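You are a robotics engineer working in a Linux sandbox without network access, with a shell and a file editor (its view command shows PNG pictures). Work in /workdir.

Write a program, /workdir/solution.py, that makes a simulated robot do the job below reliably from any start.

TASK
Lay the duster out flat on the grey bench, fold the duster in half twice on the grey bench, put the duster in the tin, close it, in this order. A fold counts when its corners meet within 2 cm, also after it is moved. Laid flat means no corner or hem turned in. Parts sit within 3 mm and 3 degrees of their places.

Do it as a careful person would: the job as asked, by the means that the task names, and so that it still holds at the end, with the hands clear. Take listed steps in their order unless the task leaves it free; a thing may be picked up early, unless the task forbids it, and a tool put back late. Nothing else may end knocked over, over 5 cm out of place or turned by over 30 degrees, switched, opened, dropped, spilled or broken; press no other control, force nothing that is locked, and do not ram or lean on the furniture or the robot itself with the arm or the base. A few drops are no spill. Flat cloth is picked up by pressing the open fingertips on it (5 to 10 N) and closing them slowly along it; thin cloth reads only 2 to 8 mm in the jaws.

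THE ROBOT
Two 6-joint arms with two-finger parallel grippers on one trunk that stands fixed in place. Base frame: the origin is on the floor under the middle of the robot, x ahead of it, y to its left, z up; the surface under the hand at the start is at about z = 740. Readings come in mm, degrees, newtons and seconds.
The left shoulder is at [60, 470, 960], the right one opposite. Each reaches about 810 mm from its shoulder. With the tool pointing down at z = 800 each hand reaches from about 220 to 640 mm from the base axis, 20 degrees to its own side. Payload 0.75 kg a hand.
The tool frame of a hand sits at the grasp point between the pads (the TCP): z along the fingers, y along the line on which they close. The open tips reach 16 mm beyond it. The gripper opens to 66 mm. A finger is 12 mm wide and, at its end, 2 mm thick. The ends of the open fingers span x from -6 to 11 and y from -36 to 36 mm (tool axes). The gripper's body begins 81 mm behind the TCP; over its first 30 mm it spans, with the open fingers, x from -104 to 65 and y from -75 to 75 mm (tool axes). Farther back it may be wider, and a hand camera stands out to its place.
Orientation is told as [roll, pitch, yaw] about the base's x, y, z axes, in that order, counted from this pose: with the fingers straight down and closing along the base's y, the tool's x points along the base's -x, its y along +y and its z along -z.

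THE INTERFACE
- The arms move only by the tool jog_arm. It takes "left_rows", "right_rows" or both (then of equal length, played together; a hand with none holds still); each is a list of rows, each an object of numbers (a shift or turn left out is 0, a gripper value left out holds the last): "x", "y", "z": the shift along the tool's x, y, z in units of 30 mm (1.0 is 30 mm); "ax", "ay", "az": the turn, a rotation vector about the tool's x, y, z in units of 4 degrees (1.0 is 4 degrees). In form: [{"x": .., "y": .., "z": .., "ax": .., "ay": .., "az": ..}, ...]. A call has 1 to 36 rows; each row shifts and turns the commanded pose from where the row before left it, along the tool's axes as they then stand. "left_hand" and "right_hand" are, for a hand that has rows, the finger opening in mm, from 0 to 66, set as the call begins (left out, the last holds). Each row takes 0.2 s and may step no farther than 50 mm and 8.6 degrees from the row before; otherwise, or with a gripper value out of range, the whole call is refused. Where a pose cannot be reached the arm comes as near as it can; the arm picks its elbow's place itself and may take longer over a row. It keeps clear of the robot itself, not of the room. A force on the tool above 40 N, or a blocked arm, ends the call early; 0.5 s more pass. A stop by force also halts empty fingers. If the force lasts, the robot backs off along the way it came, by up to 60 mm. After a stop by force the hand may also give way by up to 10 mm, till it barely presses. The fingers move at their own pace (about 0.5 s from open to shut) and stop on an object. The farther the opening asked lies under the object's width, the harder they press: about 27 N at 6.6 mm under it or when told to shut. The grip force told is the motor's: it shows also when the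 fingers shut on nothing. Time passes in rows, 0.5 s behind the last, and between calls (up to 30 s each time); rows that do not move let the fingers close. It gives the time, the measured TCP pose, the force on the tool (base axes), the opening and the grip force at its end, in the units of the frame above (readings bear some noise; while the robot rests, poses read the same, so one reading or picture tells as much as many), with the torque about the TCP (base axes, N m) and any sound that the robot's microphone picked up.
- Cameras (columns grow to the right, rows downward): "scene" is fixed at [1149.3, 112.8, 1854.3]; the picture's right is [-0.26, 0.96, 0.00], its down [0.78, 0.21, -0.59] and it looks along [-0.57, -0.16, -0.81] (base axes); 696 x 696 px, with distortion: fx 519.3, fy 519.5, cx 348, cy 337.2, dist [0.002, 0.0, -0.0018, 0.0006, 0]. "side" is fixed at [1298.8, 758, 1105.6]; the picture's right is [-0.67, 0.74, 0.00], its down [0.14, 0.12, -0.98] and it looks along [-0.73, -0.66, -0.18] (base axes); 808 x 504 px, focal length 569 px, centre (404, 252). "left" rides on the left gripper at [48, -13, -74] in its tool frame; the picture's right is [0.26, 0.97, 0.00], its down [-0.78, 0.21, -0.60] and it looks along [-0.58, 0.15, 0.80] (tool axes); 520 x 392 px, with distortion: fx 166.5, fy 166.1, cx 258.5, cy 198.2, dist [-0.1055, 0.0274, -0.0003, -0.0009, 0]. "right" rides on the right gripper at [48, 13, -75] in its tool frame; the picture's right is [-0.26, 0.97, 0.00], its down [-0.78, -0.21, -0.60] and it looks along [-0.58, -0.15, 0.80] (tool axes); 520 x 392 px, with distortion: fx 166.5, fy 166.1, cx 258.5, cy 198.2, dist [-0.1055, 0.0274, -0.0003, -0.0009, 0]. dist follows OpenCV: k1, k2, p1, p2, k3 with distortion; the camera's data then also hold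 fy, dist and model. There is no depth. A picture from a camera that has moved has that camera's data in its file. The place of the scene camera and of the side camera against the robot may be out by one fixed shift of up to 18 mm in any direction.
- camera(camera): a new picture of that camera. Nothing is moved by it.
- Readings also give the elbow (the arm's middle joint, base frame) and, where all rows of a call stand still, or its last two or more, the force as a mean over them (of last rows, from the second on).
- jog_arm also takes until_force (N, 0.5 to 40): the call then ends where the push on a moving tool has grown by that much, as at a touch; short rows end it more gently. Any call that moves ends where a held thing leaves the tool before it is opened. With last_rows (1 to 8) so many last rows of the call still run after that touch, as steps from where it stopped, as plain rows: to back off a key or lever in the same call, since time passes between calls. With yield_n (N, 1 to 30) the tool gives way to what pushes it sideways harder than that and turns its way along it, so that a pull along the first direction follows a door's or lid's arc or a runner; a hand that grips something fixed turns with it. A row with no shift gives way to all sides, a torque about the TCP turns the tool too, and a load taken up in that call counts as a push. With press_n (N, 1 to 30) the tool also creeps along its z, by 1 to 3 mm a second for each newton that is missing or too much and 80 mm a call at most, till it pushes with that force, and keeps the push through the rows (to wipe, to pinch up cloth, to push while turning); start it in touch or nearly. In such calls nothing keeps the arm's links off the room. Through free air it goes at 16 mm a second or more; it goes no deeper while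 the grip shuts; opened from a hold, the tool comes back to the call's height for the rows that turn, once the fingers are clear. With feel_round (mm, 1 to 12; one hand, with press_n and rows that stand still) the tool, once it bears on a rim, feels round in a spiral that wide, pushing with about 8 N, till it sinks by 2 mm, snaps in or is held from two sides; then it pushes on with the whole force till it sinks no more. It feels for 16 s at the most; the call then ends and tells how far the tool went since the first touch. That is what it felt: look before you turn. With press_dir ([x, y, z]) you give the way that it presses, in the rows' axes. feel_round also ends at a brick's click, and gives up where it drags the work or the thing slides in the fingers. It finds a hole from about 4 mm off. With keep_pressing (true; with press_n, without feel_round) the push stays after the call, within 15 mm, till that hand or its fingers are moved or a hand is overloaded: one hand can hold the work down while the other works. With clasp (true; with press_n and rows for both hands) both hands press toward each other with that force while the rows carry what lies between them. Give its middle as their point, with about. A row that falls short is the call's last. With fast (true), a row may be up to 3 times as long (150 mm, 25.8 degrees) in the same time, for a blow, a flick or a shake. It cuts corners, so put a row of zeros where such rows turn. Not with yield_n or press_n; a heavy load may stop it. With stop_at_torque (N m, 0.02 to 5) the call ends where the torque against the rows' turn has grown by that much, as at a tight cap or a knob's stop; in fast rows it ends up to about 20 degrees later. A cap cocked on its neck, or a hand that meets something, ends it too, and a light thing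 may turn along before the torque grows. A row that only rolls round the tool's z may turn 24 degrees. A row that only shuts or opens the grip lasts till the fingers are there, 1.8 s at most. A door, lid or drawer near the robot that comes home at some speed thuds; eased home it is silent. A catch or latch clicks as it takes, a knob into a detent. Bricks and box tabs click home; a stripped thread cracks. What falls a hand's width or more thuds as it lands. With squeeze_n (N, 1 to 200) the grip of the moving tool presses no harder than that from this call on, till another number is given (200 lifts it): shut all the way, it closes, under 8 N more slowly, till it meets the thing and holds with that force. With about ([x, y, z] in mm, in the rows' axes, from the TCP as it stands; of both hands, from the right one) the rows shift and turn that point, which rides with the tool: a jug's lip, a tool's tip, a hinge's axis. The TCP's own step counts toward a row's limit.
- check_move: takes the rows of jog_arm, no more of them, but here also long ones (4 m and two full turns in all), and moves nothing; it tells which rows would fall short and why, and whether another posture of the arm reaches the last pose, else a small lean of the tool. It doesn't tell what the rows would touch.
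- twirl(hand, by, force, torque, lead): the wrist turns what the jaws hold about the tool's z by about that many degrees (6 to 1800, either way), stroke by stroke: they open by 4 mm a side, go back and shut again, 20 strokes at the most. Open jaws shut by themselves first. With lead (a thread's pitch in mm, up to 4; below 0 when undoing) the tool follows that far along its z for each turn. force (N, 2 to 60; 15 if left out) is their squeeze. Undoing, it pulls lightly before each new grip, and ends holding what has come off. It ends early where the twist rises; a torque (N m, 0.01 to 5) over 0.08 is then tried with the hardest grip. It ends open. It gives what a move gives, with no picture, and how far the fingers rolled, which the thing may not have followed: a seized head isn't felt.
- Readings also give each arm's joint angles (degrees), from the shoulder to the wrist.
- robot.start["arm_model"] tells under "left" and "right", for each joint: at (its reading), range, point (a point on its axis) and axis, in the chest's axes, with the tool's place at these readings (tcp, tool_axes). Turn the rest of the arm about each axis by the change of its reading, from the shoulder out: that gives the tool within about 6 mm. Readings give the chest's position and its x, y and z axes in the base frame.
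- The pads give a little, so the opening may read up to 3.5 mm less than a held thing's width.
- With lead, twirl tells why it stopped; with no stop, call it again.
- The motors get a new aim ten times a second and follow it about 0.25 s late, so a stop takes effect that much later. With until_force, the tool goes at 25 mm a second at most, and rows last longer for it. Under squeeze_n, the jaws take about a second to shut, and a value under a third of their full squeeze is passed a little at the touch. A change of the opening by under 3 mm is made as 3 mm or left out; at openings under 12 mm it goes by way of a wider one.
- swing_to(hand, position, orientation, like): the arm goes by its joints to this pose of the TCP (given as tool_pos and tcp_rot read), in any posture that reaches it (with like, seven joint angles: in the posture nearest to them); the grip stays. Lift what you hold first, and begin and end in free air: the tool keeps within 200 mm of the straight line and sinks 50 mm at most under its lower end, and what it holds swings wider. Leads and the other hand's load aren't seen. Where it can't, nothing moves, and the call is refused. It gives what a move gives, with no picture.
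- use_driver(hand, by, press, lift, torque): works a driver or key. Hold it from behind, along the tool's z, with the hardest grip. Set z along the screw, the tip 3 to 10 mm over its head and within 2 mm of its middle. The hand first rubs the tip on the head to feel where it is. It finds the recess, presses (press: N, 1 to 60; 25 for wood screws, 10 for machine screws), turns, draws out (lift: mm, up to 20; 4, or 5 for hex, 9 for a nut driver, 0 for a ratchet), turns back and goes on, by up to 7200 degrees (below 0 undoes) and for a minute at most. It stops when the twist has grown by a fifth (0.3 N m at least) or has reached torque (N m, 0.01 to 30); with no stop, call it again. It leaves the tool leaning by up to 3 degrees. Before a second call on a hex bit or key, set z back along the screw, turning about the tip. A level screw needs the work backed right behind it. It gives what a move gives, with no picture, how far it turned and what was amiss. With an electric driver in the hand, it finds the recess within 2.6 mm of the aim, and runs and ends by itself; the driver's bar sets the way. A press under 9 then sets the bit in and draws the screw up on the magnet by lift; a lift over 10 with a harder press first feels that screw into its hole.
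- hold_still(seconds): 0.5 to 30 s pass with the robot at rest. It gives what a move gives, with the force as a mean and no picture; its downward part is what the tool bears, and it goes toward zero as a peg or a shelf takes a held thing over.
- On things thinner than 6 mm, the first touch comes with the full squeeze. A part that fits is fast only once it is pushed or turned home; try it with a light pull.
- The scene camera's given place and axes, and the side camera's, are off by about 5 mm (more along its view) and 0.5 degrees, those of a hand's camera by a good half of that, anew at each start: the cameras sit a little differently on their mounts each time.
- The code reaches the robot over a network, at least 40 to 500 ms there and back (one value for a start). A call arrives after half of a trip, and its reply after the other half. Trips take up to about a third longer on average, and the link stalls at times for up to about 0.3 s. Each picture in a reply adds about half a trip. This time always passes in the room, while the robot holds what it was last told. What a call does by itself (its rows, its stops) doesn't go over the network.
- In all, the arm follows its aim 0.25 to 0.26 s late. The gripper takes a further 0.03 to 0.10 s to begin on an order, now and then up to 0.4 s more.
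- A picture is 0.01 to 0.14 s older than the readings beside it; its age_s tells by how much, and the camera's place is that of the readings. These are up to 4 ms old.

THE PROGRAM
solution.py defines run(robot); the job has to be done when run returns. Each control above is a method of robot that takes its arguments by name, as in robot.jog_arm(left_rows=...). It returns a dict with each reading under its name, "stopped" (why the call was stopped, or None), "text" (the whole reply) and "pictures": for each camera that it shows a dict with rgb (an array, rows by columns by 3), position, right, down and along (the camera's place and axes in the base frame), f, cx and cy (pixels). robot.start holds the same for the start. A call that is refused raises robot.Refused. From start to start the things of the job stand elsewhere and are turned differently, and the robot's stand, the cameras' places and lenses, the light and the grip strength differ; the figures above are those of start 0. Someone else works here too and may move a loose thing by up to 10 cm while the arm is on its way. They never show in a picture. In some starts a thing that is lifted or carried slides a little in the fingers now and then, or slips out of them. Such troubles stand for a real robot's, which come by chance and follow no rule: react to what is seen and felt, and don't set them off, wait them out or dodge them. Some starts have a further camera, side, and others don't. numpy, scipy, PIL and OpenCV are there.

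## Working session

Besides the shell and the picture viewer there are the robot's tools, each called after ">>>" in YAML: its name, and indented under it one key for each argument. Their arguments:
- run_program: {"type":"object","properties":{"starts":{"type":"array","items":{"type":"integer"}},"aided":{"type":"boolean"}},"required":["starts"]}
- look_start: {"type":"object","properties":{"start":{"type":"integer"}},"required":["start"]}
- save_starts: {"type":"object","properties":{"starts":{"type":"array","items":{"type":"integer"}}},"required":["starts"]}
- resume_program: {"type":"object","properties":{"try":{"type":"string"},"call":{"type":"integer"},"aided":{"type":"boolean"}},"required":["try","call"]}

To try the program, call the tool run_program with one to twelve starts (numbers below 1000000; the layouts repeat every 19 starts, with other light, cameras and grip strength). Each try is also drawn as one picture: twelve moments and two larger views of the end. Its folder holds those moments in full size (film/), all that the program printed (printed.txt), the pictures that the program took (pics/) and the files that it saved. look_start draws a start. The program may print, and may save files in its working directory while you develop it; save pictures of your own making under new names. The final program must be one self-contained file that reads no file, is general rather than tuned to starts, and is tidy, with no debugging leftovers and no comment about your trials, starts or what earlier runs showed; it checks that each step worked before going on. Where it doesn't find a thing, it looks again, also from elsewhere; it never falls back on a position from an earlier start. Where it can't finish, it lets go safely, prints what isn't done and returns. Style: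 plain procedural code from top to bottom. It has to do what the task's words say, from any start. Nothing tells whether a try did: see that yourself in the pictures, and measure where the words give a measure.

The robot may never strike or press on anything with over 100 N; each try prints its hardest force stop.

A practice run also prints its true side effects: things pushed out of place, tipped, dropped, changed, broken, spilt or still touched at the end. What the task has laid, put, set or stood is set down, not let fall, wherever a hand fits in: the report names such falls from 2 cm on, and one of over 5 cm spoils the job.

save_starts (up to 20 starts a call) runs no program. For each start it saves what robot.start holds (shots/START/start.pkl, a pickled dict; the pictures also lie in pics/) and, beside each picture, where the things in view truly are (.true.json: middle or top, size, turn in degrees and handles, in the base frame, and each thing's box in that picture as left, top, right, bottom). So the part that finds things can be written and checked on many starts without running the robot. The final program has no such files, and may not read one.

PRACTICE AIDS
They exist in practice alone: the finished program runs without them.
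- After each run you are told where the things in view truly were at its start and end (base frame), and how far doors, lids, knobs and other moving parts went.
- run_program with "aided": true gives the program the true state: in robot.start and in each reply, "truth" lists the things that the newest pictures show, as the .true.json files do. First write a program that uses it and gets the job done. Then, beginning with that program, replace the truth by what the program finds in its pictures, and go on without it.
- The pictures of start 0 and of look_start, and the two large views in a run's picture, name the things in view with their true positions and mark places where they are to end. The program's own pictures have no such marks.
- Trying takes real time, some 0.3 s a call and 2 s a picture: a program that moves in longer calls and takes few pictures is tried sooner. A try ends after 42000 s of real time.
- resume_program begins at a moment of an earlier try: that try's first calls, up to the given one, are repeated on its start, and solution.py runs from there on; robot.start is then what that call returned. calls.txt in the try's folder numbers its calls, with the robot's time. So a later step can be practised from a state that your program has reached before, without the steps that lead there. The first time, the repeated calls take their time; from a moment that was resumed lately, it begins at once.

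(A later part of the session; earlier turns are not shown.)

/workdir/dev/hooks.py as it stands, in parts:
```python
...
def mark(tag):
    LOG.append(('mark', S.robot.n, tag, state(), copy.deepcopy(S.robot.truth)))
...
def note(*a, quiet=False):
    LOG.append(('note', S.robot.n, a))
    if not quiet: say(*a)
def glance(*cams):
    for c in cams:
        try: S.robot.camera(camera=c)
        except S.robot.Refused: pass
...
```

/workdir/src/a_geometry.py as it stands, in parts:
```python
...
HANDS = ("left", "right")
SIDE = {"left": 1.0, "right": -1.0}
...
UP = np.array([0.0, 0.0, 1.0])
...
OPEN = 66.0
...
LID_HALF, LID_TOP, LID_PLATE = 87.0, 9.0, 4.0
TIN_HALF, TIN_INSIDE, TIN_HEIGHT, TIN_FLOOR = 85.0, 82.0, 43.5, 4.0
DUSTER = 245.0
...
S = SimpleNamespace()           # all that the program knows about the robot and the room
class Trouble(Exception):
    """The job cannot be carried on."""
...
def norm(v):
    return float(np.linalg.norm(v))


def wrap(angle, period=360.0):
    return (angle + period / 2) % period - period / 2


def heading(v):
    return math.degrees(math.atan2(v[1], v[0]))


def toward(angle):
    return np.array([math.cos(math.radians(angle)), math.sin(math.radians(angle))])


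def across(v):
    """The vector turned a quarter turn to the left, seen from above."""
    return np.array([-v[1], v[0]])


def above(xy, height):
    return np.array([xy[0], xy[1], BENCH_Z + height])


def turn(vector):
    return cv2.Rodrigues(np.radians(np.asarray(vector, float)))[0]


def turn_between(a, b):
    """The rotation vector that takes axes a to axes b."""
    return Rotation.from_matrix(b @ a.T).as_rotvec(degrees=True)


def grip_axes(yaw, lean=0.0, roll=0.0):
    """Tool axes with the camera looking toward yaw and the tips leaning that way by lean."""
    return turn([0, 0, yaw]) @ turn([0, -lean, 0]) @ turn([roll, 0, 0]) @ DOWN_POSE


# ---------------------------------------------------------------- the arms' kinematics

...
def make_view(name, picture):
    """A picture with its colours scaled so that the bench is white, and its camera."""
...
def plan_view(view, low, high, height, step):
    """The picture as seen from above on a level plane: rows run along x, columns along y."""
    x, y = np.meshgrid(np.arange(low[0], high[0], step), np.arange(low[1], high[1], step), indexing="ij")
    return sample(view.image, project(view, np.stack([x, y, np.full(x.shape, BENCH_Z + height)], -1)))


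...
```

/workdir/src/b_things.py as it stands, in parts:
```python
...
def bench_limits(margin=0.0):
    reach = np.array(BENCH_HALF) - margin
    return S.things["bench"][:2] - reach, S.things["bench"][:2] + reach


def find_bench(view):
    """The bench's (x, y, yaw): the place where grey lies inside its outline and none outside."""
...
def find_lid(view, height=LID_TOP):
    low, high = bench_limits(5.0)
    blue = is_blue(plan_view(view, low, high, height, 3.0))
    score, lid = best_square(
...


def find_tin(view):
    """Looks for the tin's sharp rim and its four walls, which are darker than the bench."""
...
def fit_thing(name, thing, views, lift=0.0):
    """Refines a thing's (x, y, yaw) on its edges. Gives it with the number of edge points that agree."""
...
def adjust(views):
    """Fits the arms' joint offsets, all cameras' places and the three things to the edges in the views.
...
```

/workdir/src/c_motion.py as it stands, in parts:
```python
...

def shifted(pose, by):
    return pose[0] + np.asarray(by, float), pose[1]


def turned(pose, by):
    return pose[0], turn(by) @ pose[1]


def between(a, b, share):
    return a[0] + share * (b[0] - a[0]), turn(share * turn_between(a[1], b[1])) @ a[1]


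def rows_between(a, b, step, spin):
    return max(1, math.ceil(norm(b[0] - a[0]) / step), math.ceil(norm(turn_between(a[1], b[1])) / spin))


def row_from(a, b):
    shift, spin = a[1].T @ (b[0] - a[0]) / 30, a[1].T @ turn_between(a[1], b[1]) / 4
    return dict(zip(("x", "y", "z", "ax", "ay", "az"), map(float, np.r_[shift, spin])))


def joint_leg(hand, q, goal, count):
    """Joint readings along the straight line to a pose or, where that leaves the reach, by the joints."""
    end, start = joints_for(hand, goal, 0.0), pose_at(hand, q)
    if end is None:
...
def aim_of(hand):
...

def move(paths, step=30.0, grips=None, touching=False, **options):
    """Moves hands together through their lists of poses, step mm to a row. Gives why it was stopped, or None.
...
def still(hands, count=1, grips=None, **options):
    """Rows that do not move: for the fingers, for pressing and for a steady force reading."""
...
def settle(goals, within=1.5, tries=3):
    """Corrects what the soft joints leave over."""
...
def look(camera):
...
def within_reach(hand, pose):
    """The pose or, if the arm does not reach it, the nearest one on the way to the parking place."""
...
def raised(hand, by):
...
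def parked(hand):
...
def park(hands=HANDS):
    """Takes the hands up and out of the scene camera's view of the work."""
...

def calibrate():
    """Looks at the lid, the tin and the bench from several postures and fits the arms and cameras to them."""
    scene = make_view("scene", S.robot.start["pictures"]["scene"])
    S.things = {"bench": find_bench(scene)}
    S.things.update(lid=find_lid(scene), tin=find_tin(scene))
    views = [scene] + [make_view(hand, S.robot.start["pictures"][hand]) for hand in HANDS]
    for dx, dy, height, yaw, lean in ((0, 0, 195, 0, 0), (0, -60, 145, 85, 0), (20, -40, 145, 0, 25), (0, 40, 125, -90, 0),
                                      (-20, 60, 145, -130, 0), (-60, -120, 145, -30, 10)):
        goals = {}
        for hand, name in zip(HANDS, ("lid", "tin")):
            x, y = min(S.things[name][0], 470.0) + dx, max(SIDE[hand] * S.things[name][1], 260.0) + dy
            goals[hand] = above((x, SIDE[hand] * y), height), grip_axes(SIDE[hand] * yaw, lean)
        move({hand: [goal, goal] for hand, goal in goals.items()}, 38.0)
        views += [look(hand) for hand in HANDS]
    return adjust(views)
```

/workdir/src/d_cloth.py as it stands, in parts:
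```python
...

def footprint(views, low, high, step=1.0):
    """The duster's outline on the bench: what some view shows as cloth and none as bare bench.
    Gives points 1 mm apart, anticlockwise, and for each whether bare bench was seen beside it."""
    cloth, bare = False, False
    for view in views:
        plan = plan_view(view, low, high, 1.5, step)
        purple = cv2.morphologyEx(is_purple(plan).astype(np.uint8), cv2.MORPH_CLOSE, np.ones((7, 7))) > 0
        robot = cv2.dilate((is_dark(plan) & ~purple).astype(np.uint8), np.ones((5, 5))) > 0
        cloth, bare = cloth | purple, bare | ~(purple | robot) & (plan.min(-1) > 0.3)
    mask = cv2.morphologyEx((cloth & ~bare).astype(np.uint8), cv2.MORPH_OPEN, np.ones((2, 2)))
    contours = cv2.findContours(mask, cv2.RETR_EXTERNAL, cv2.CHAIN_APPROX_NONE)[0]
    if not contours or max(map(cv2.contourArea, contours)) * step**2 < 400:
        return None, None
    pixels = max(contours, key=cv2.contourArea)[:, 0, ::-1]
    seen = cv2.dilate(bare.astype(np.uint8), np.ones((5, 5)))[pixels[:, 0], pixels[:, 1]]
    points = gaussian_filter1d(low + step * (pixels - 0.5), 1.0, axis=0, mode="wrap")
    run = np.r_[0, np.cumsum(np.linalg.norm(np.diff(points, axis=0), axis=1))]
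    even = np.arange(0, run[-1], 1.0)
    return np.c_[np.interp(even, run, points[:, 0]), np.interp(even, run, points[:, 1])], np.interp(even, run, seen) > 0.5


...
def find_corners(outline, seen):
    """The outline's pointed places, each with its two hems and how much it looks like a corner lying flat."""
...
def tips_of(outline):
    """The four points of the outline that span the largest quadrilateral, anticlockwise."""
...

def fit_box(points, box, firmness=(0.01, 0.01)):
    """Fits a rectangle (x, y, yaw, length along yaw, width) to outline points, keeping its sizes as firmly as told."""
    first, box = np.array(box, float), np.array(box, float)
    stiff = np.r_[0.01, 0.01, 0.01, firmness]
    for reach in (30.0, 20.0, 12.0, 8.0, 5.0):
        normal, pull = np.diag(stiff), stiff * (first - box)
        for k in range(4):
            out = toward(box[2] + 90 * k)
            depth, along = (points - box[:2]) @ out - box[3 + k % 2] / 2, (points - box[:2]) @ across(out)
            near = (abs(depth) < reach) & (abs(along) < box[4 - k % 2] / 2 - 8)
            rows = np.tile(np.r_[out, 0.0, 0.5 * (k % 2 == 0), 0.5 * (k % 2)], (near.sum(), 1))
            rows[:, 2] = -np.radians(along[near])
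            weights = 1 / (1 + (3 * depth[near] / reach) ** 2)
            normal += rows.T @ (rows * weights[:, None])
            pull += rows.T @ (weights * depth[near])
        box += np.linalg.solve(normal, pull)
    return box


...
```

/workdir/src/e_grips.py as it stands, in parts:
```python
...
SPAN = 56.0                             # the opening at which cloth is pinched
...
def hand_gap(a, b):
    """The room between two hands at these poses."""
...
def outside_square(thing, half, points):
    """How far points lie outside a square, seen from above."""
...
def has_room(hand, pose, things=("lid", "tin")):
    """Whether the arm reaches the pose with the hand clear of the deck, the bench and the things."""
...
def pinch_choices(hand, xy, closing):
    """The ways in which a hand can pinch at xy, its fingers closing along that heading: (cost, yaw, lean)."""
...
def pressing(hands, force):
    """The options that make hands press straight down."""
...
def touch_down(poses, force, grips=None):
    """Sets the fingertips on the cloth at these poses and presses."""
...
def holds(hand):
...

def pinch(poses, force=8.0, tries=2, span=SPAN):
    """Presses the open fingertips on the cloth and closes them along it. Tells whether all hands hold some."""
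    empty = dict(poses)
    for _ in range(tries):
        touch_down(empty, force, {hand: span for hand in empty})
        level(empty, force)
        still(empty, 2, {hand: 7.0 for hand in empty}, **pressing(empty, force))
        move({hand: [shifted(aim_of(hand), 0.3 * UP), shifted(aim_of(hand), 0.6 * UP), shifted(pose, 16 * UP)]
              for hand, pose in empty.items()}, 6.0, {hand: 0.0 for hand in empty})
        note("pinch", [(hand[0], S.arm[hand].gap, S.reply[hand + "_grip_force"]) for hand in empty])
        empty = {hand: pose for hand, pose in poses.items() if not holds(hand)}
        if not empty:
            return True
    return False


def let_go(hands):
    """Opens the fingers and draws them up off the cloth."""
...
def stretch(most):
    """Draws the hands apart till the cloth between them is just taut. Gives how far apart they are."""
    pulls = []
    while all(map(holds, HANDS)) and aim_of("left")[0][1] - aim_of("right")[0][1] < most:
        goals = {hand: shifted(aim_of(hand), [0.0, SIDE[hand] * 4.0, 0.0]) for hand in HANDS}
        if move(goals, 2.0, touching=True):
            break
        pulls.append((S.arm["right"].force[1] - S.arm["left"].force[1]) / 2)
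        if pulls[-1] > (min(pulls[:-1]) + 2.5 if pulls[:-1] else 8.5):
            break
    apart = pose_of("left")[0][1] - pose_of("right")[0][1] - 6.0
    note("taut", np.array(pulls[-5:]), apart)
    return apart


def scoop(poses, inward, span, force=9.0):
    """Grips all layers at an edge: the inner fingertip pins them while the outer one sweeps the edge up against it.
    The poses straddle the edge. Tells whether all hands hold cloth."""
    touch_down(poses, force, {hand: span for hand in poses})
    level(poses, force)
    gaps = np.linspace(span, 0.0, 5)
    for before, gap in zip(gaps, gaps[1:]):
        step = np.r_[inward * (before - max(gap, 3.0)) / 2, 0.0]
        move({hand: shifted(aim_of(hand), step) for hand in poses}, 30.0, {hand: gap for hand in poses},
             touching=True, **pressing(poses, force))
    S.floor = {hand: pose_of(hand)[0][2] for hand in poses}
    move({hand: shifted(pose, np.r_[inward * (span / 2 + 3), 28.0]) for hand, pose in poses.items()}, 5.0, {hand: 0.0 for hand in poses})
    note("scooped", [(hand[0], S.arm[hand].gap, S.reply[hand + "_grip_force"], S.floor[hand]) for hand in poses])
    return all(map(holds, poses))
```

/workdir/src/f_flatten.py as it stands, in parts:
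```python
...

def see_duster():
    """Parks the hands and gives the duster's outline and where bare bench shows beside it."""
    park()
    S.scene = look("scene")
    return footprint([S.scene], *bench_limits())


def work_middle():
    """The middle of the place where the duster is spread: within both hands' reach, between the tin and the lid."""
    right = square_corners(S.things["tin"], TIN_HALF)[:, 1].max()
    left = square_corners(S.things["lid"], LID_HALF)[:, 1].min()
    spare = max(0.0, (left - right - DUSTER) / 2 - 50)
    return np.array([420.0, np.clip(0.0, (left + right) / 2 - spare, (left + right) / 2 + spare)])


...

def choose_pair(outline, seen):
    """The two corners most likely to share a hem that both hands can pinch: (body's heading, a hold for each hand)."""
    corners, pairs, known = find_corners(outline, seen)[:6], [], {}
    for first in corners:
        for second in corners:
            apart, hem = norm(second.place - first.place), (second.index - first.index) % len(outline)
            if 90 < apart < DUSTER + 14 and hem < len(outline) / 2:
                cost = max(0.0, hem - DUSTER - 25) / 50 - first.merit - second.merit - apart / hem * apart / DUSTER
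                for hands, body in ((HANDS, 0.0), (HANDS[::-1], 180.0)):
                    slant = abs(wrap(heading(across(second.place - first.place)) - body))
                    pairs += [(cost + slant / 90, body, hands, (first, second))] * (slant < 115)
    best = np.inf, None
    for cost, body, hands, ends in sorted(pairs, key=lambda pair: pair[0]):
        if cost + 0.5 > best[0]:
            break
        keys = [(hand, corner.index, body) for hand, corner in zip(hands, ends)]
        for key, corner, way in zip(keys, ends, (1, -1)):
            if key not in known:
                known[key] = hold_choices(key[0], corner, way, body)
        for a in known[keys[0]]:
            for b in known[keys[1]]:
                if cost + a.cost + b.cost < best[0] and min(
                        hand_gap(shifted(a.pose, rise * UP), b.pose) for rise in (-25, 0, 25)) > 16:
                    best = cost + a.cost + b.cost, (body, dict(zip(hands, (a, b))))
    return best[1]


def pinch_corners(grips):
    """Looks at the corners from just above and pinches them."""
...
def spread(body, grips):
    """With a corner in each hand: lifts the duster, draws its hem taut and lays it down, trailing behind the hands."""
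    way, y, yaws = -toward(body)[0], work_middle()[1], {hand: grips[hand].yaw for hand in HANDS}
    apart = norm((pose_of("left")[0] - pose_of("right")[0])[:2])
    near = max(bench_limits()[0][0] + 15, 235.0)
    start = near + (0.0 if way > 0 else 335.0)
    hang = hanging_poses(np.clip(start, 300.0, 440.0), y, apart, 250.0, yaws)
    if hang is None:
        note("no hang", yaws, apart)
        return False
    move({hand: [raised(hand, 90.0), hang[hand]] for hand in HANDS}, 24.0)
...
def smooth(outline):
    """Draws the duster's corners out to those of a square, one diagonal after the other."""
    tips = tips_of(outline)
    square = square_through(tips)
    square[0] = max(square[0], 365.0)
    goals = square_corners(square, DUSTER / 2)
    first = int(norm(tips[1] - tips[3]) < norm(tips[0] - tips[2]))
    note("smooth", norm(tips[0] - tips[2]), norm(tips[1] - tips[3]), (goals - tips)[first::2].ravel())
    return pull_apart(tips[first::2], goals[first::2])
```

```bash
cd /workdir; cp -r src dev/src_old; python3 - <<'E'
import re
def sub(f,a,b,cnt=1):
    s=open(f).read(); assert a in s,(f,a); open(f,'w').write(s.replace(a,b,cnt))
# ---- geometry
sub('src/a_geometry.py','''# ---------------------------------------------------------------- the arms' kinematics''','''def shifted(pose, by):
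    return pose[0] + np.asarray(by, float), pose[1]


def turned(pose, by):
    return pose[0], turn(by) @ pose[1]


def tilted(pose, way, angle):
    """The pose with the hand's body swung about the fingertips toward the heading way."""
    return turned(pose, np.r_[across(toward(way)), 0.0] * angle)


def between(a, b, share):
    return a[0] + share * (b[0] - a[0]), turn(share * turn_between(a[1], b[1])) @ a[1]


def carried(pose, start, end):
    """The hand's pose when the thing that it holds has gone from one (x, y, yaw) to another."""
    spin = turn([0.0, 0.0, end[2] - start[2]])
    return spin @ (pose[0] - np.r_[start[:2], 0.0]) + np.r_[end[:2], 0.0], spin @ pose[1]


# ---------------------------------------------------------------- the arms' kinematics''')
s=open('src/c_motion.py').read()
s=s[:s.index('def shifted')]+s[s.index('def rows_between'):]
s=s[:s.index('def calibrate')]+'''def survey():
    """Pictures in which to seek a thing: from the scene camera, then with the hands parked, then from the hands."""
    yield look("scene")
    park()
    yield look("scene")
    for y, yaw in ((330.0, 0.0), (170.0, 0.0), (400.0, 60.0)):
        move({hand: (above((350.0, SIDE[hand] * y), 260.0), grip_axes(SIDE[hand] * yaw)) for hand in HANDS}, 40.0)
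        yield from map(look, HANDS)
    park()


def locate(name, lift=0.0):
    """Finds the lid or the tin anew."""
    for view in survey():
        found = find_lid(view, LID_TOP + lift) if name == "lid" else find_tin(view)
        if found is not None:
            S.things[name] = fit_thing(name, found, [view], lift)[0]
            return
    raise Trouble(f"the {name} is not to be seen")


def see_closely(camera, name, lift=0.0):
    """Refines the thing's place with a new picture. Tells whether it is where it was thought to be."""
    thing, agree = fit_thing(name, S.things[name], [look(camera)], lift)
    note("closely", camera, name, thing - S.things[name], agree, quiet=agree >= 16)
    if agree >= 16 and norm((thing - S.things[name])[:2]) < 18:
        S.things[name] = thing
        return True
    return False


def calibrate():
    """Looks at the lid, the tin and the bench from several postures and fits the arms and cameras to them.
    Tells whether the pictures agree with the result."""
    views = [look("scene")] + [make_view(hand, S.robot.start["pictures"][hand]) for hand in HANDS]
    S.things = {"bench": find_bench(views[0])}
    locate("lid")
    locate("tin")
    for dx, dy, height, yaw, lean in ((0, 0, 195, 0, 0), (0, -60, 145, 85, 0), (20, -40, 145, 0, 25), (0, 40, 125, -90, 0),
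                                      (-20, 60, 145, -130, 0), (-60, -120, 145, -30, 10)):
        goals = {}
        for hand, name in zip(HANDS, ("lid", "tin")):
            x, y = np.clip(S.things[name][0], 280.0, 470.0) + dx, max(SIDE[hand] * S.things[name][1], 260.0) + dy
            goals[hand] = within_reach(hand, (above((x, SIDE[hand] * y), height), grip_axes(SIDE[hand] * yaw, lean)))
        move({hand: [goal, goal] for hand, goal in goals.items()}, 38.0, {hand: OPEN for hand in HANDS})
        views += [look(hand) for hand in HANDS]
    agree = adjust(views)
    note("calibrated", *[f"{share:.2f}/{count}" for share, count in agree.values()])
    return all(share > 0.6 for share, _ in agree.values())
'''
open('src/c_motion.py','w').write(s)
# ---- cloth
sub('src/d_cloth.py','def footprint(views, low, high, step=1.0):','def footprint(views, low, high, height=1.5):')
sub('src/d_cloth.py','plan_view(view, low, high, 1.5, step)','plan_view(view, low, high, height, 1.0)')
sub('src/d_cloth.py',' * step**2 < 400',' < 400')
sub('src/d_cloth.py','low + step * (pixels - 0.5)','low + pixels - 0.5')
s=open('src/d_cloth.py').read()
s=s[:s.index('def fit_box')]+'''def fit_box(points, box):
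    """Fits a rectangle (x, y, yaw, length along yaw, width) to outline points."""
    first, box = np.array(box, float), np.array(box, float)
    for reach in (30.0, 20.0, 12.0, 8.0, 5.0):
        normal, pull = 0.01 * np.eye(5), 0.01 * (first - box)
        for k in range(4):
            out = toward(box[2] + 90 * k)
            depth, along = (points - box[:2]) @ out - box[3 + k % 2] / 2, (points - box[:2]) @ across(out)
            near = (abs(depth) < reach) & (abs(along) < box[4 - k % 2] / 2 - 8)
            rows = np.tile(np.r_[out, 0.0, 0.5 * (k % 2 == 0), 0.5 * (k % 2)], (near.sum(), 1))
            rows[:, 2] = -np.radians(along[near])
            weights = 1 / (1 + (3 * depth[near] / reach) ** 2)
            normal += rows.T @ (rows * weights[:, None])
            pull += rows.T @ (weights * depth[near])
        box += np.linalg.solve(normal, pull)
    return box


def box_round(outline, yaw=0.0):
    """The rectangle that fits the outline, counted from the side nearest to yaw, and how far the two stray apart."""
    middle, size, angle = cv2.minAreaRect(outline.astype(np.float32))
    quarters = round((yaw - angle) / 90)
    box = fit_box(outline, np.r_[middle, angle + 90 * quarters, size[::-1] if quarters % 2 else size])
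    axes = np.array([toward(box[2]), toward(box[2] + 90)])
    local = (outline - box[:2]) @ axes.T
    corners = box[3:] / 2 * np.array([(1, 1), (1, -1), (-1, 1), (-1, -1)])
    blunt = np.linalg.norm(local[:, None] - corners, axis=2).min(0)
    return box, float(max(blunt.max(), abs((abs(local) - box[3:] / 2).max(1)).max()))


def is_sized(box, length, width, within):
    return abs(box[3] - length) < within and abs(box[4] - width) < within


def see_box(hand, box):
    """The duster's rectangle as the hand's own camera shows it, or None where it is no longer there."""
    reach = max(box[3:]) * 0.75 + 110
    outline, seen = footprint([look(hand)], box[:2] - reach, box[:2] + reach)
    if outline is None or seen.sum() < 100:
        return None
    found = fit_box(outline[seen], box)
    local = (outline[seen] - found[:2]) @ np.array([toward(found[2]), toward(found[2] + 90)]).T
    on_rim = np.mean(abs((abs(local) - found[3:] / 2).max(1)) < 8)
    note("box", hand, found, found[:2] - box[:2], f"{on_rim:.2f}", quiet=True)
    return found if on_rim > 0.6 and norm(found[:2] - box[:2]) < 30 else None


def see_duster():
    """Parks the hands and gives the duster's outline and where bare bench shows beside it."""
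    park()
    for view in survey():
        outline, seen = footprint([view], *bench_limits(-30.0))
        if outline is not None:
            park()
            witness(outline)
            return outline, seen
    raise Trouble("the duster is not to be seen")
'''
open('src/d_cloth.py','w').write(s)
# ---- grips
s=open('src/e_grips.py').read()
s=s[:s.index('def scoop')].rstrip()+'\n'
s=s.replace("def pinch(poses, force=8.0, tries=2, span=SPAN):","def pinch(poses, force=8.0, tries=2):").replace("{hand: span for hand in empty}","{hand: SPAN for hand in empty}")
s=s.replace('''note("pinch", [(hand[0], S.arm[hand].gap, S.reply[hand + "_grip_force"]) for hand in empty])''','''note("pinch", [S.arm[hand].gap for hand in empty], quiet=all(map(holds, empty)))''')
s=s.replace('note("taut", np.array(pulls[-5:]), apart)','note("taut", apart)')
open('src/e_grips.py','w').write(s)
# ---- flatten
s=open('src/f_flatten.py').read()
s=s[:s.index('def see_duster')]+'''INSET = 18.0                            # how far from a hem's end its corner is pinched


'''+s[s.index('def work_middle'):]
s=s.replace('''def work_middle():
    """The middle of the place where the duster is spread: within both hands' reach, between the tin and the lid."""''','''def free_middle(y):
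    """The y nearest to this one at which the open duster has room between the tin and the lid."""''')
s=s.replace("return np.array([420.0, np.clip(0.0, (left + right) / 2 - spare, (left + right) / 2 + spare)])","return float(np.clip(y, (left + right) / 2 - spare, (left + right) / 2 + spare))")
s=s.replace("work_middle()[1]","free_middle(0.0)")
s=s.replace('''def choose_pair(outline, seen):
    """The two corners most likely to share a hem that both hands can pinch: (body's heading, a hold for each hand)."""
    corners, pairs, known = find_corners(outline, seen)[:6], [], {}
''','''def choose_pair(outline, corners):
    """The two corners most likely to share a hem that both hands can pinch: (body's heading, a hold for each hand)."""
    pairs, known = [], {}
''')
s=re.sub(r'\n *glance\([^\n]*\)','',s)
s=s.replace('''    note("smooth", norm(tips[0] - tips[2]), norm(tips[1] - tips[3]), (goals - tips)[first::2].ravel())\n''','''    note("smooth", norm(tips[0] - tips[2]), norm(tips[1] - tips[3]))\n''')
s+='''

def lies_open(outline, corners):
    """Whether all four corners show, so that what is left are rucks that can be drawn out."""
    tips = tips_of(outline)
    sharp = [corner.place for corner in corners if 62 < corner.angle < 115]
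    return (cv2.contourArea(outline.astype(np.float32)) > 0.68 * DUSTER**2
            and all(any(norm(tip - place) < 8 for place in sharp) for tip in tips))


def inner_places(outline):
    """Points well inside the outline, those farthest from its edge first."""
    points = outline[::12]
    points = np.vstack([points + share * (outline.mean(0) - points) for share in (0.3, 0.6, 1.0)])
    depths = np.array([cv2.pointPolygonTest(outline.astype(np.float32), tuple(map(float, p)), True) for p in points])
    return points[np.argsort(-depths)[:max(1, (depths > 15).sum())]]


def single_hold(outline, corners):
    """A hand and its pose for pinching the duster: at a corner if it can be, else anywhere, also in the tin."""
    spots = [(corner.place + 40 * corner.inward, [heading(corner.inward) + skew for skew in (0, 30, -30)]) for corner in corners]
    spots += [(place, [0.0, 90.0, 45.0, 135.0]) for place in inner_places(outline)]
    for place, closings in spots:
        hands = HANDS if place[1] > 0 else HANDS[::-1]
        if outside_square(S.things["tin"], TIN_INSIDE - 48, place) == 0:
            for yaw in S.things["tin"][2] + 90.0 * np.arange(4):
                pose = above(place, TIN_FLOOR), grip_axes(yaw)
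                if has_room("right", pose, ()) and has_room("right", shifted(pose, 110 * UP), ()):
                    return "right", pose
        for hand in hands:
            choices = [choice for closing in closings for choice in pinch_choices(hand, place, closing)]
            if choices:
                return hand, (above(place, 0.0), grip_axes(*min(choices)[1:]))
    raise Trouble("the duster lies out of reach")


def drag_out(outline, corners):
    """Lifts the duster with one hand till it hangs and trails it down across the middle of the bench."""
    hand, pose = single_hold(outline, corners)
    note("drag", hand, pose[0])
    move({hand: shifted(pose, 100 * UP)}, 40.0, {hand: OPEN})
    if pinch({hand: pose}):
        y, axes = free_middle(0.0), grip_axes(0.0)
        path = [(above((365.0, y + SIDE[hand] * side), height), axes) for side, height in ((-20, 300), (0, 240), (90, 50), (120, 14))]
        move({hand: [raised(hand, 130.0), raised(hand, 280.0)] + [within_reach(hand, pose) for pose in path]}, 22.0)
    let_go([hand])


def lay_flat():
    """Works on the duster till it lies as a full square. Gives its rectangle."""
    smoothed, laid, doubtful = 0, 0, []
    for _ in range(24):
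        outline, seen = see_duster()
        box, stray = box_round(outline)
        if is_sized(box, DUSTER, DUSTER, 11.0) and stray < 8.0:
            return box
        corners = find_corners(outline, seen)
        if smoothed < 4 and lies_open(outline, corners) and smooth(outline):
            smoothed += 1
            continue
        for corner in corners:
            corner.merit -= 2.0 * any(norm(corner.place - place) < 45 for place in doubtful)
        corners = sorted(corners, key=lambda corner: -corner.merit)[:6]
        pair = choose_pair(outline, corners) if laid < 4 else None
        smoothed, laid, doubtful = 0, laid + 1 if pair else 0, []
        if pair is None:
            drag_out(outline, corners)
            continue
        confess(pair)
        if pinch_corners(pair[1]) and spread(*pair):
            doubtful = [aim_of(hand)[0][:2] + 65 * toward(pair[0]) for hand in HANDS]
        else:
            doubtful = [hold.corner.place for hold in pair[1].values()]
            let_go(HANDS)
    raise Trouble("the duster will not lie flat")
'''
open('src/f_flatten.py','w').write(s)
E
cat > src/g_fold.py <<'E'


# ---------------------------------------------------------------- folding

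HALF = DUSTER / 2
LAY = ((-135, 135, 0.4), (-130, 125, 0.5), (-110, 100, 0.6), (-70, 78, 0.8), (-20, 32, 1.0), (0, 11, 1.0))
LEAVE = ((-14, 23, 1.0), (30, 27, 1.0), (32, 90, 0.7))          # advance, height and share of the hand's tilt
FOLD_TILT, PACKET_TILT, SCOOP_TILT = 30.0, 40.0, 58.0


def lay_poses(pose, way, tilt, steps):
    """The poses with which a hand lays a hanging fold down toward the heading way; pose is upright, where it ends."""
    return [tilted((above(pose[0][:2] + advance * toward(way), height), pose[1]), way, share * tilt)
            for advance, height, share in steps]


def lay_down(paths):
    """Carries the folded edge through the paths' poses and leaves it by the last three. Tells whether it was held all the way."""
    move({hand: path[:-3] for hand, path in paths.items()}, 14.0)
    held = all(map(holds, paths))
    glance("side", quiet=True)
    move({hand: path[-3] for hand, path in paths.items()}, 7.0, {hand: 44.0 for hand in paths})
    move({hand: path[-2:] for hand, path in paths.items()}, 12.0)
    return held


def first_fold_path(pose, start, end):
    """From a pinch on the duster's middle line: up, round to where the lay begins, down and away."""
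    turning = [shifted(carried(pose, start, start + share * (end - [-135.0, 0.0, 0.0] - start)), height * UP)
               for share, height in ((0.0, 55.0), (0.2, 115.0), (0.6, 135.0))]
    turning[2] = tilted(turning[2], end[2], 0.3 * FOLD_TILT)
    return turning + lay_poses(carried(pose, start, end), end[2], FOLD_TILT, LAY + LEAVE)


def first_fold_holds(box):
    """Poses for both hands at the ends of the duster's middle line, with where the line is and where it is to go."""
    start = np.r_[box[:2], box[2] + 180.0]
    for y in (40.0, 10.0, -20.0):
        end, choices = np.array([352.0, free_middle(y), 180.0]), {}
        for hand in HANDS:
            place = box[:2] + SIDE[hand] * (HALF - 16) * toward(box[2] + 90)
            poses = [(cost, (above(place, 0.0), grip_axes(yaw, lean))) for cost, yaw, lean in pinch_choices(hand, place, box[2])]
            choices[hand] = [(cost, pose) for cost, pose in poses
                             if all(has_room(hand, step) for step in first_fold_path(pose, start, end))]
        pairs = [(a + b, left, right) for a, left in choices["left"] for b, right in choices["right"] if hand_gap(left, right) > 16]
        if pairs:
            return dict(zip(HANDS, min(pairs, key=lambda pair: pair[0])[1:])), start, end
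    return None


def fold_once(box):
    """Lifts the flat duster by its middle line, so that it hangs double, and lays it down. Gives the strip or None."""
    plan = first_fold_holds(box)
    if plan is None:
        note("no first fold", box)
        drag_out(see_duster()[0], [])
        return None
    poses, start, end = plan
    move({hand: shifted(poses[hand], 110 * UP) for hand in HANDS}, 40.0, {hand: OPEN for hand in HANDS})
    for hand in HANDS:
        found = see_box(hand, box)
        if found is None:
            return None
        poses[hand] = carried(poses[hand], box, found)
    mark("fold1")
    if not pinch(poses, 9.0):
        let_go(HANDS)
        return None
    mark("pinched")
    held = lay_down({hand: [within_reach(hand, pose) for pose in first_fold_path(poses[hand], start, end)] for hand in HANDS})
    strip, stray = box_round(see_duster()[0])
    return strip if held and is_sized(strip, HALF, DUSTER, 12.0) and stray < 14.0 else None


def under_edge(xy, height, into, tilt, yaw):
    """The pose of the open hand, tilted to point toward the heading into, whose lower fingertip is at xy."""
    axes = tilted((None, grip_axes(yaw)), into + 180.0, tilt)[1]
    return above(xy, height) + (OPEN / 2 + 1) * axes[:, 1] * np.sign(axes[2, 1]), axes


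def packet_place():
    """Where the left hand can lay the second fold so that the right can take it up: (x, y, heading from fold to hems)."""
    for y in (135.0, 110.0, 160.0, 185.0, 85.0):
        for x, into in ((335.0, 105.0), (310.0, 105.0), (335.0, 90.0), (300.0, 120.0), (300.0, 90.0)):
            place = np.array([x, y])
            laying = lay_poses((above(place, 0.0), grip_axes(into - 90)), into + 180, PACKET_TILT, LAY + LEAVE)
            taking = [under_edge(place + depth * toward(into), 0.0, into, SCOOP_TILT, into - 90) for depth in (-65.0, 25.0)]
            if all(has_room("left", pose) for pose in laying) and all(has_room("right", pose) for pose in taking):
                return np.r_[place, into]
    raise Trouble("there is no room for the second fold")


def raise_ridge(strip):
    """Pinches the strip on its crease, which moves both layers, and lifts it till a ridge stands across its middle.
    Gives the rectangle that the strip then covers, or None."""
    hand, inward = "left", toward(strip[2])
    move({hand: (above(strip[:2] - 30 * inward, 120.0), grip_axes(strip[2]))}, 40.0, {hand: OPEN})
    strip = see_box(hand, strip)
    if strip is None:
        return None
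    mark("ridge")
    for inset in (2.0, 5.0, 8.0):
        pose = above(strip[:2] - (strip[3] / 2 - inset) * inward, 0.0), grip_axes(strip[2])
        if pinch({hand: pose}, 9.0, 1):
            move({hand: shifted(pose, np.r_[5 * inward, 65.0])}, 12.0)
            break
    still([hand], 3, {hand: OPEN})
    move({hand: (above(strip[:2] - 10 * inward, 85.0), pose[1])}, 20.0)
    ridge = see_box(hand, strip - [0.0, 0.0, 0.0, 0.0, 55.0])
    note("ridge", ridge, *tell_corners())
    return ridge if ridge is not None and 25 < strip[4] - ridge[4] < 90 else None


def fold_again(strip):
    """Takes the strip by a ridge across its middle and lays it down doubled. Gives the packet or None."""
    hand, end = "left", packet_place()
    ridge = raise_ridge(strip)
    if ridge is None:
        return None
    mark("fold2")
    pose = above(ridge[:2] + 5 * toward(strip[2]), 17.0), grip_axes(strip[2])
    move({hand: [shifted(pose, 40 * UP), pose]}, 15.0)
    settle({hand: pose})
    still([hand], 3, {hand: 0.0})
    note("gripped", S.arm[hand].gap, *tell_corners("side"), quiet=True)
    if not holds(hand):
        let_go([hand])
        return None
    path = lay_poses((above(end, 0.0), grip_axes(end[2] - 90)), end[2] + 180, PACKET_TILT, LAY + LEAVE)
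    held = lay_down({hand: [raised(hand, 120.0)] + path})
    packet, stray = box_round(see_duster()[0], end[2])
    return packet if held and is_sized(packet, HALF, HALF, 15.0) and stray < 18.0 else None


# ---------------------------------------------------------------- into the tin

OVER_RIM = ((-150, 135, 0.7), (-90, 112, 0.8), (-45, 75, 1.0), (-15, 45, 1.0), (0, 28, 1.0),
            (0, 30, 1.0), (22, 48, 1.0), (25, 110, 0.8))
TIN_TILT = 35.0


def take_packet(packet):
    """The left hand pins the packet while the right slides a finger under its folded edge and shuts.
    Tells whether the right hand holds it."""
    into, inward = packet[2], toward(packet[2])
    pin = tilted((above(packet[:2] + 30 * inward, 0.0), grip_axes(into - 90)), into, 18.0)
    edge = packet[:2] - packet[3] / 2 * inward
    move({"left": shifted(pin, 70 * UP), "right": within_reach("right", under_edge(edge - 40 * inward, 70.0, into, 45.0, into - 90))},
         40.0, {"left": 0.0, "right": OPEN})
    packet = see_box("right", packet)
    if packet is None:
        return False
    edge = packet[:2] - packet[3] / 2 * toward(packet[2])
    touch_down({"left": pin}, 4.0)
    still(["left"], 2, keep_pressing=True, **pressing(["left"], 4.0))
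    touch_down({"right": under_edge(edge - 15 * inward, 0.0, packet[2], SCOOP_TILT, packet[2] - 90)}, 2.0)
    move({"right": shifted(aim_of("right"), np.r_[45 * inward, 0.0])}, 5.0, touching=True, **pressing(["right"], 2.0))
    still(["right"], 3, {"right": 0.0})
    note("taken", S.arm["right"].gap, *tell_corners("side"))
    move({"left": [raised("left", 70.0), parked("left")]}, 30.0, {"left": 0.0})
    if not holds("right"):
        still(["right"], 3, {"right": OPEN})
        move({"right": shifted(aim_of("right"), np.r_[-45 * inward, 25.0])}, 10.0)
        return False
    lifted = tilted((above(edge - 30 * inward, 140.0), grip_axes(into - 90)), into + 180, 35.0)
    move({"right": within_reach("right", lifted)}, 14.0)
    return holds("right")


def tin_path():
    """The right hand's poses for trailing the packet over the tin's rim and leaving it inside."""
    tin = S.things["tin"]
    for into in sorted(tin[2] + 90.0 * np.arange(4), key=lambda into: abs(wrap(into - 105.0))):
        for yaw in (into - 90, into + 90):
            path = lay_poses((above(tin[:2] - 30 * toward(into), 0.0), grip_axes(yaw)), into + 180, TIN_TILT, OVER_RIM)
            if yaw < into and all(has_room("right", pose, ()) for pose in path):
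                return path
    raise Trouble("the right hand cannot reach into the tin")


def lies_in_tin():
    """Looks into the tin from above. Tells whether the packet lies on its floor, still square."""
    tin, yaw = S.things["tin"], heading(-aim_of("right")[1][:, 0])
    move({"right": within_reach("right", (above(tin[:2] + 35 * toward(yaw), 135.0), grip_axes(yaw)))}, 30.0, {"right": OPEN})
    view = look("right")
    S.things["tin"] = tin = fit_thing("tin", tin, [view])[0]
    outline = footprint([view], tin[:2] - 200, tin[:2] + 200, TIN_FLOOR + 4)[0]
    if outline is None:
        return False
    witness(outline)
    box, stray = box_round(outline)
    return is_sized(box, HALF, HALF, 17.0) and stray < 20.0 and outside_square(tin, TIN_INSIDE + 2, outline).max() == 0


def put_in_tin(packet):
    """Carries the folded duster into the tin. Tells whether it lies there as it should."""
    locate("tin")
    for _ in range(3):
        if take_packet(packet):
            break
        packet, stray = box_round(see_duster()[0], packet[2])
        if not (is_sized(packet, HALF, HALF, 15.0) and stray < 18.0):
            return False
    else:
        return False
    mark("carry")
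    for _ in range(4):
        over = shifted(tin_path()[1], 40 * UP)
        move({"right": within_reach("right", over)}, 18.0)
        if see_closely("right", "tin"):
            break
        move({"right": parked("right")}, 18.0)
        locate("tin")
    mark("over")
    return holds("right") and lay_down({"right": tin_path()}) and lies_in_tin()
E
sed -n '/^def fit_thing/,/^def adjust/p' src/b_things.py | head -3
```

```text
def fit_thing(name, thing, views, lift=0.0):
    """Refines a thing's (x, y, yaw) on its edges. Gives it with the number of edge points that agree."""
    thing = np.array(thing, float)
```

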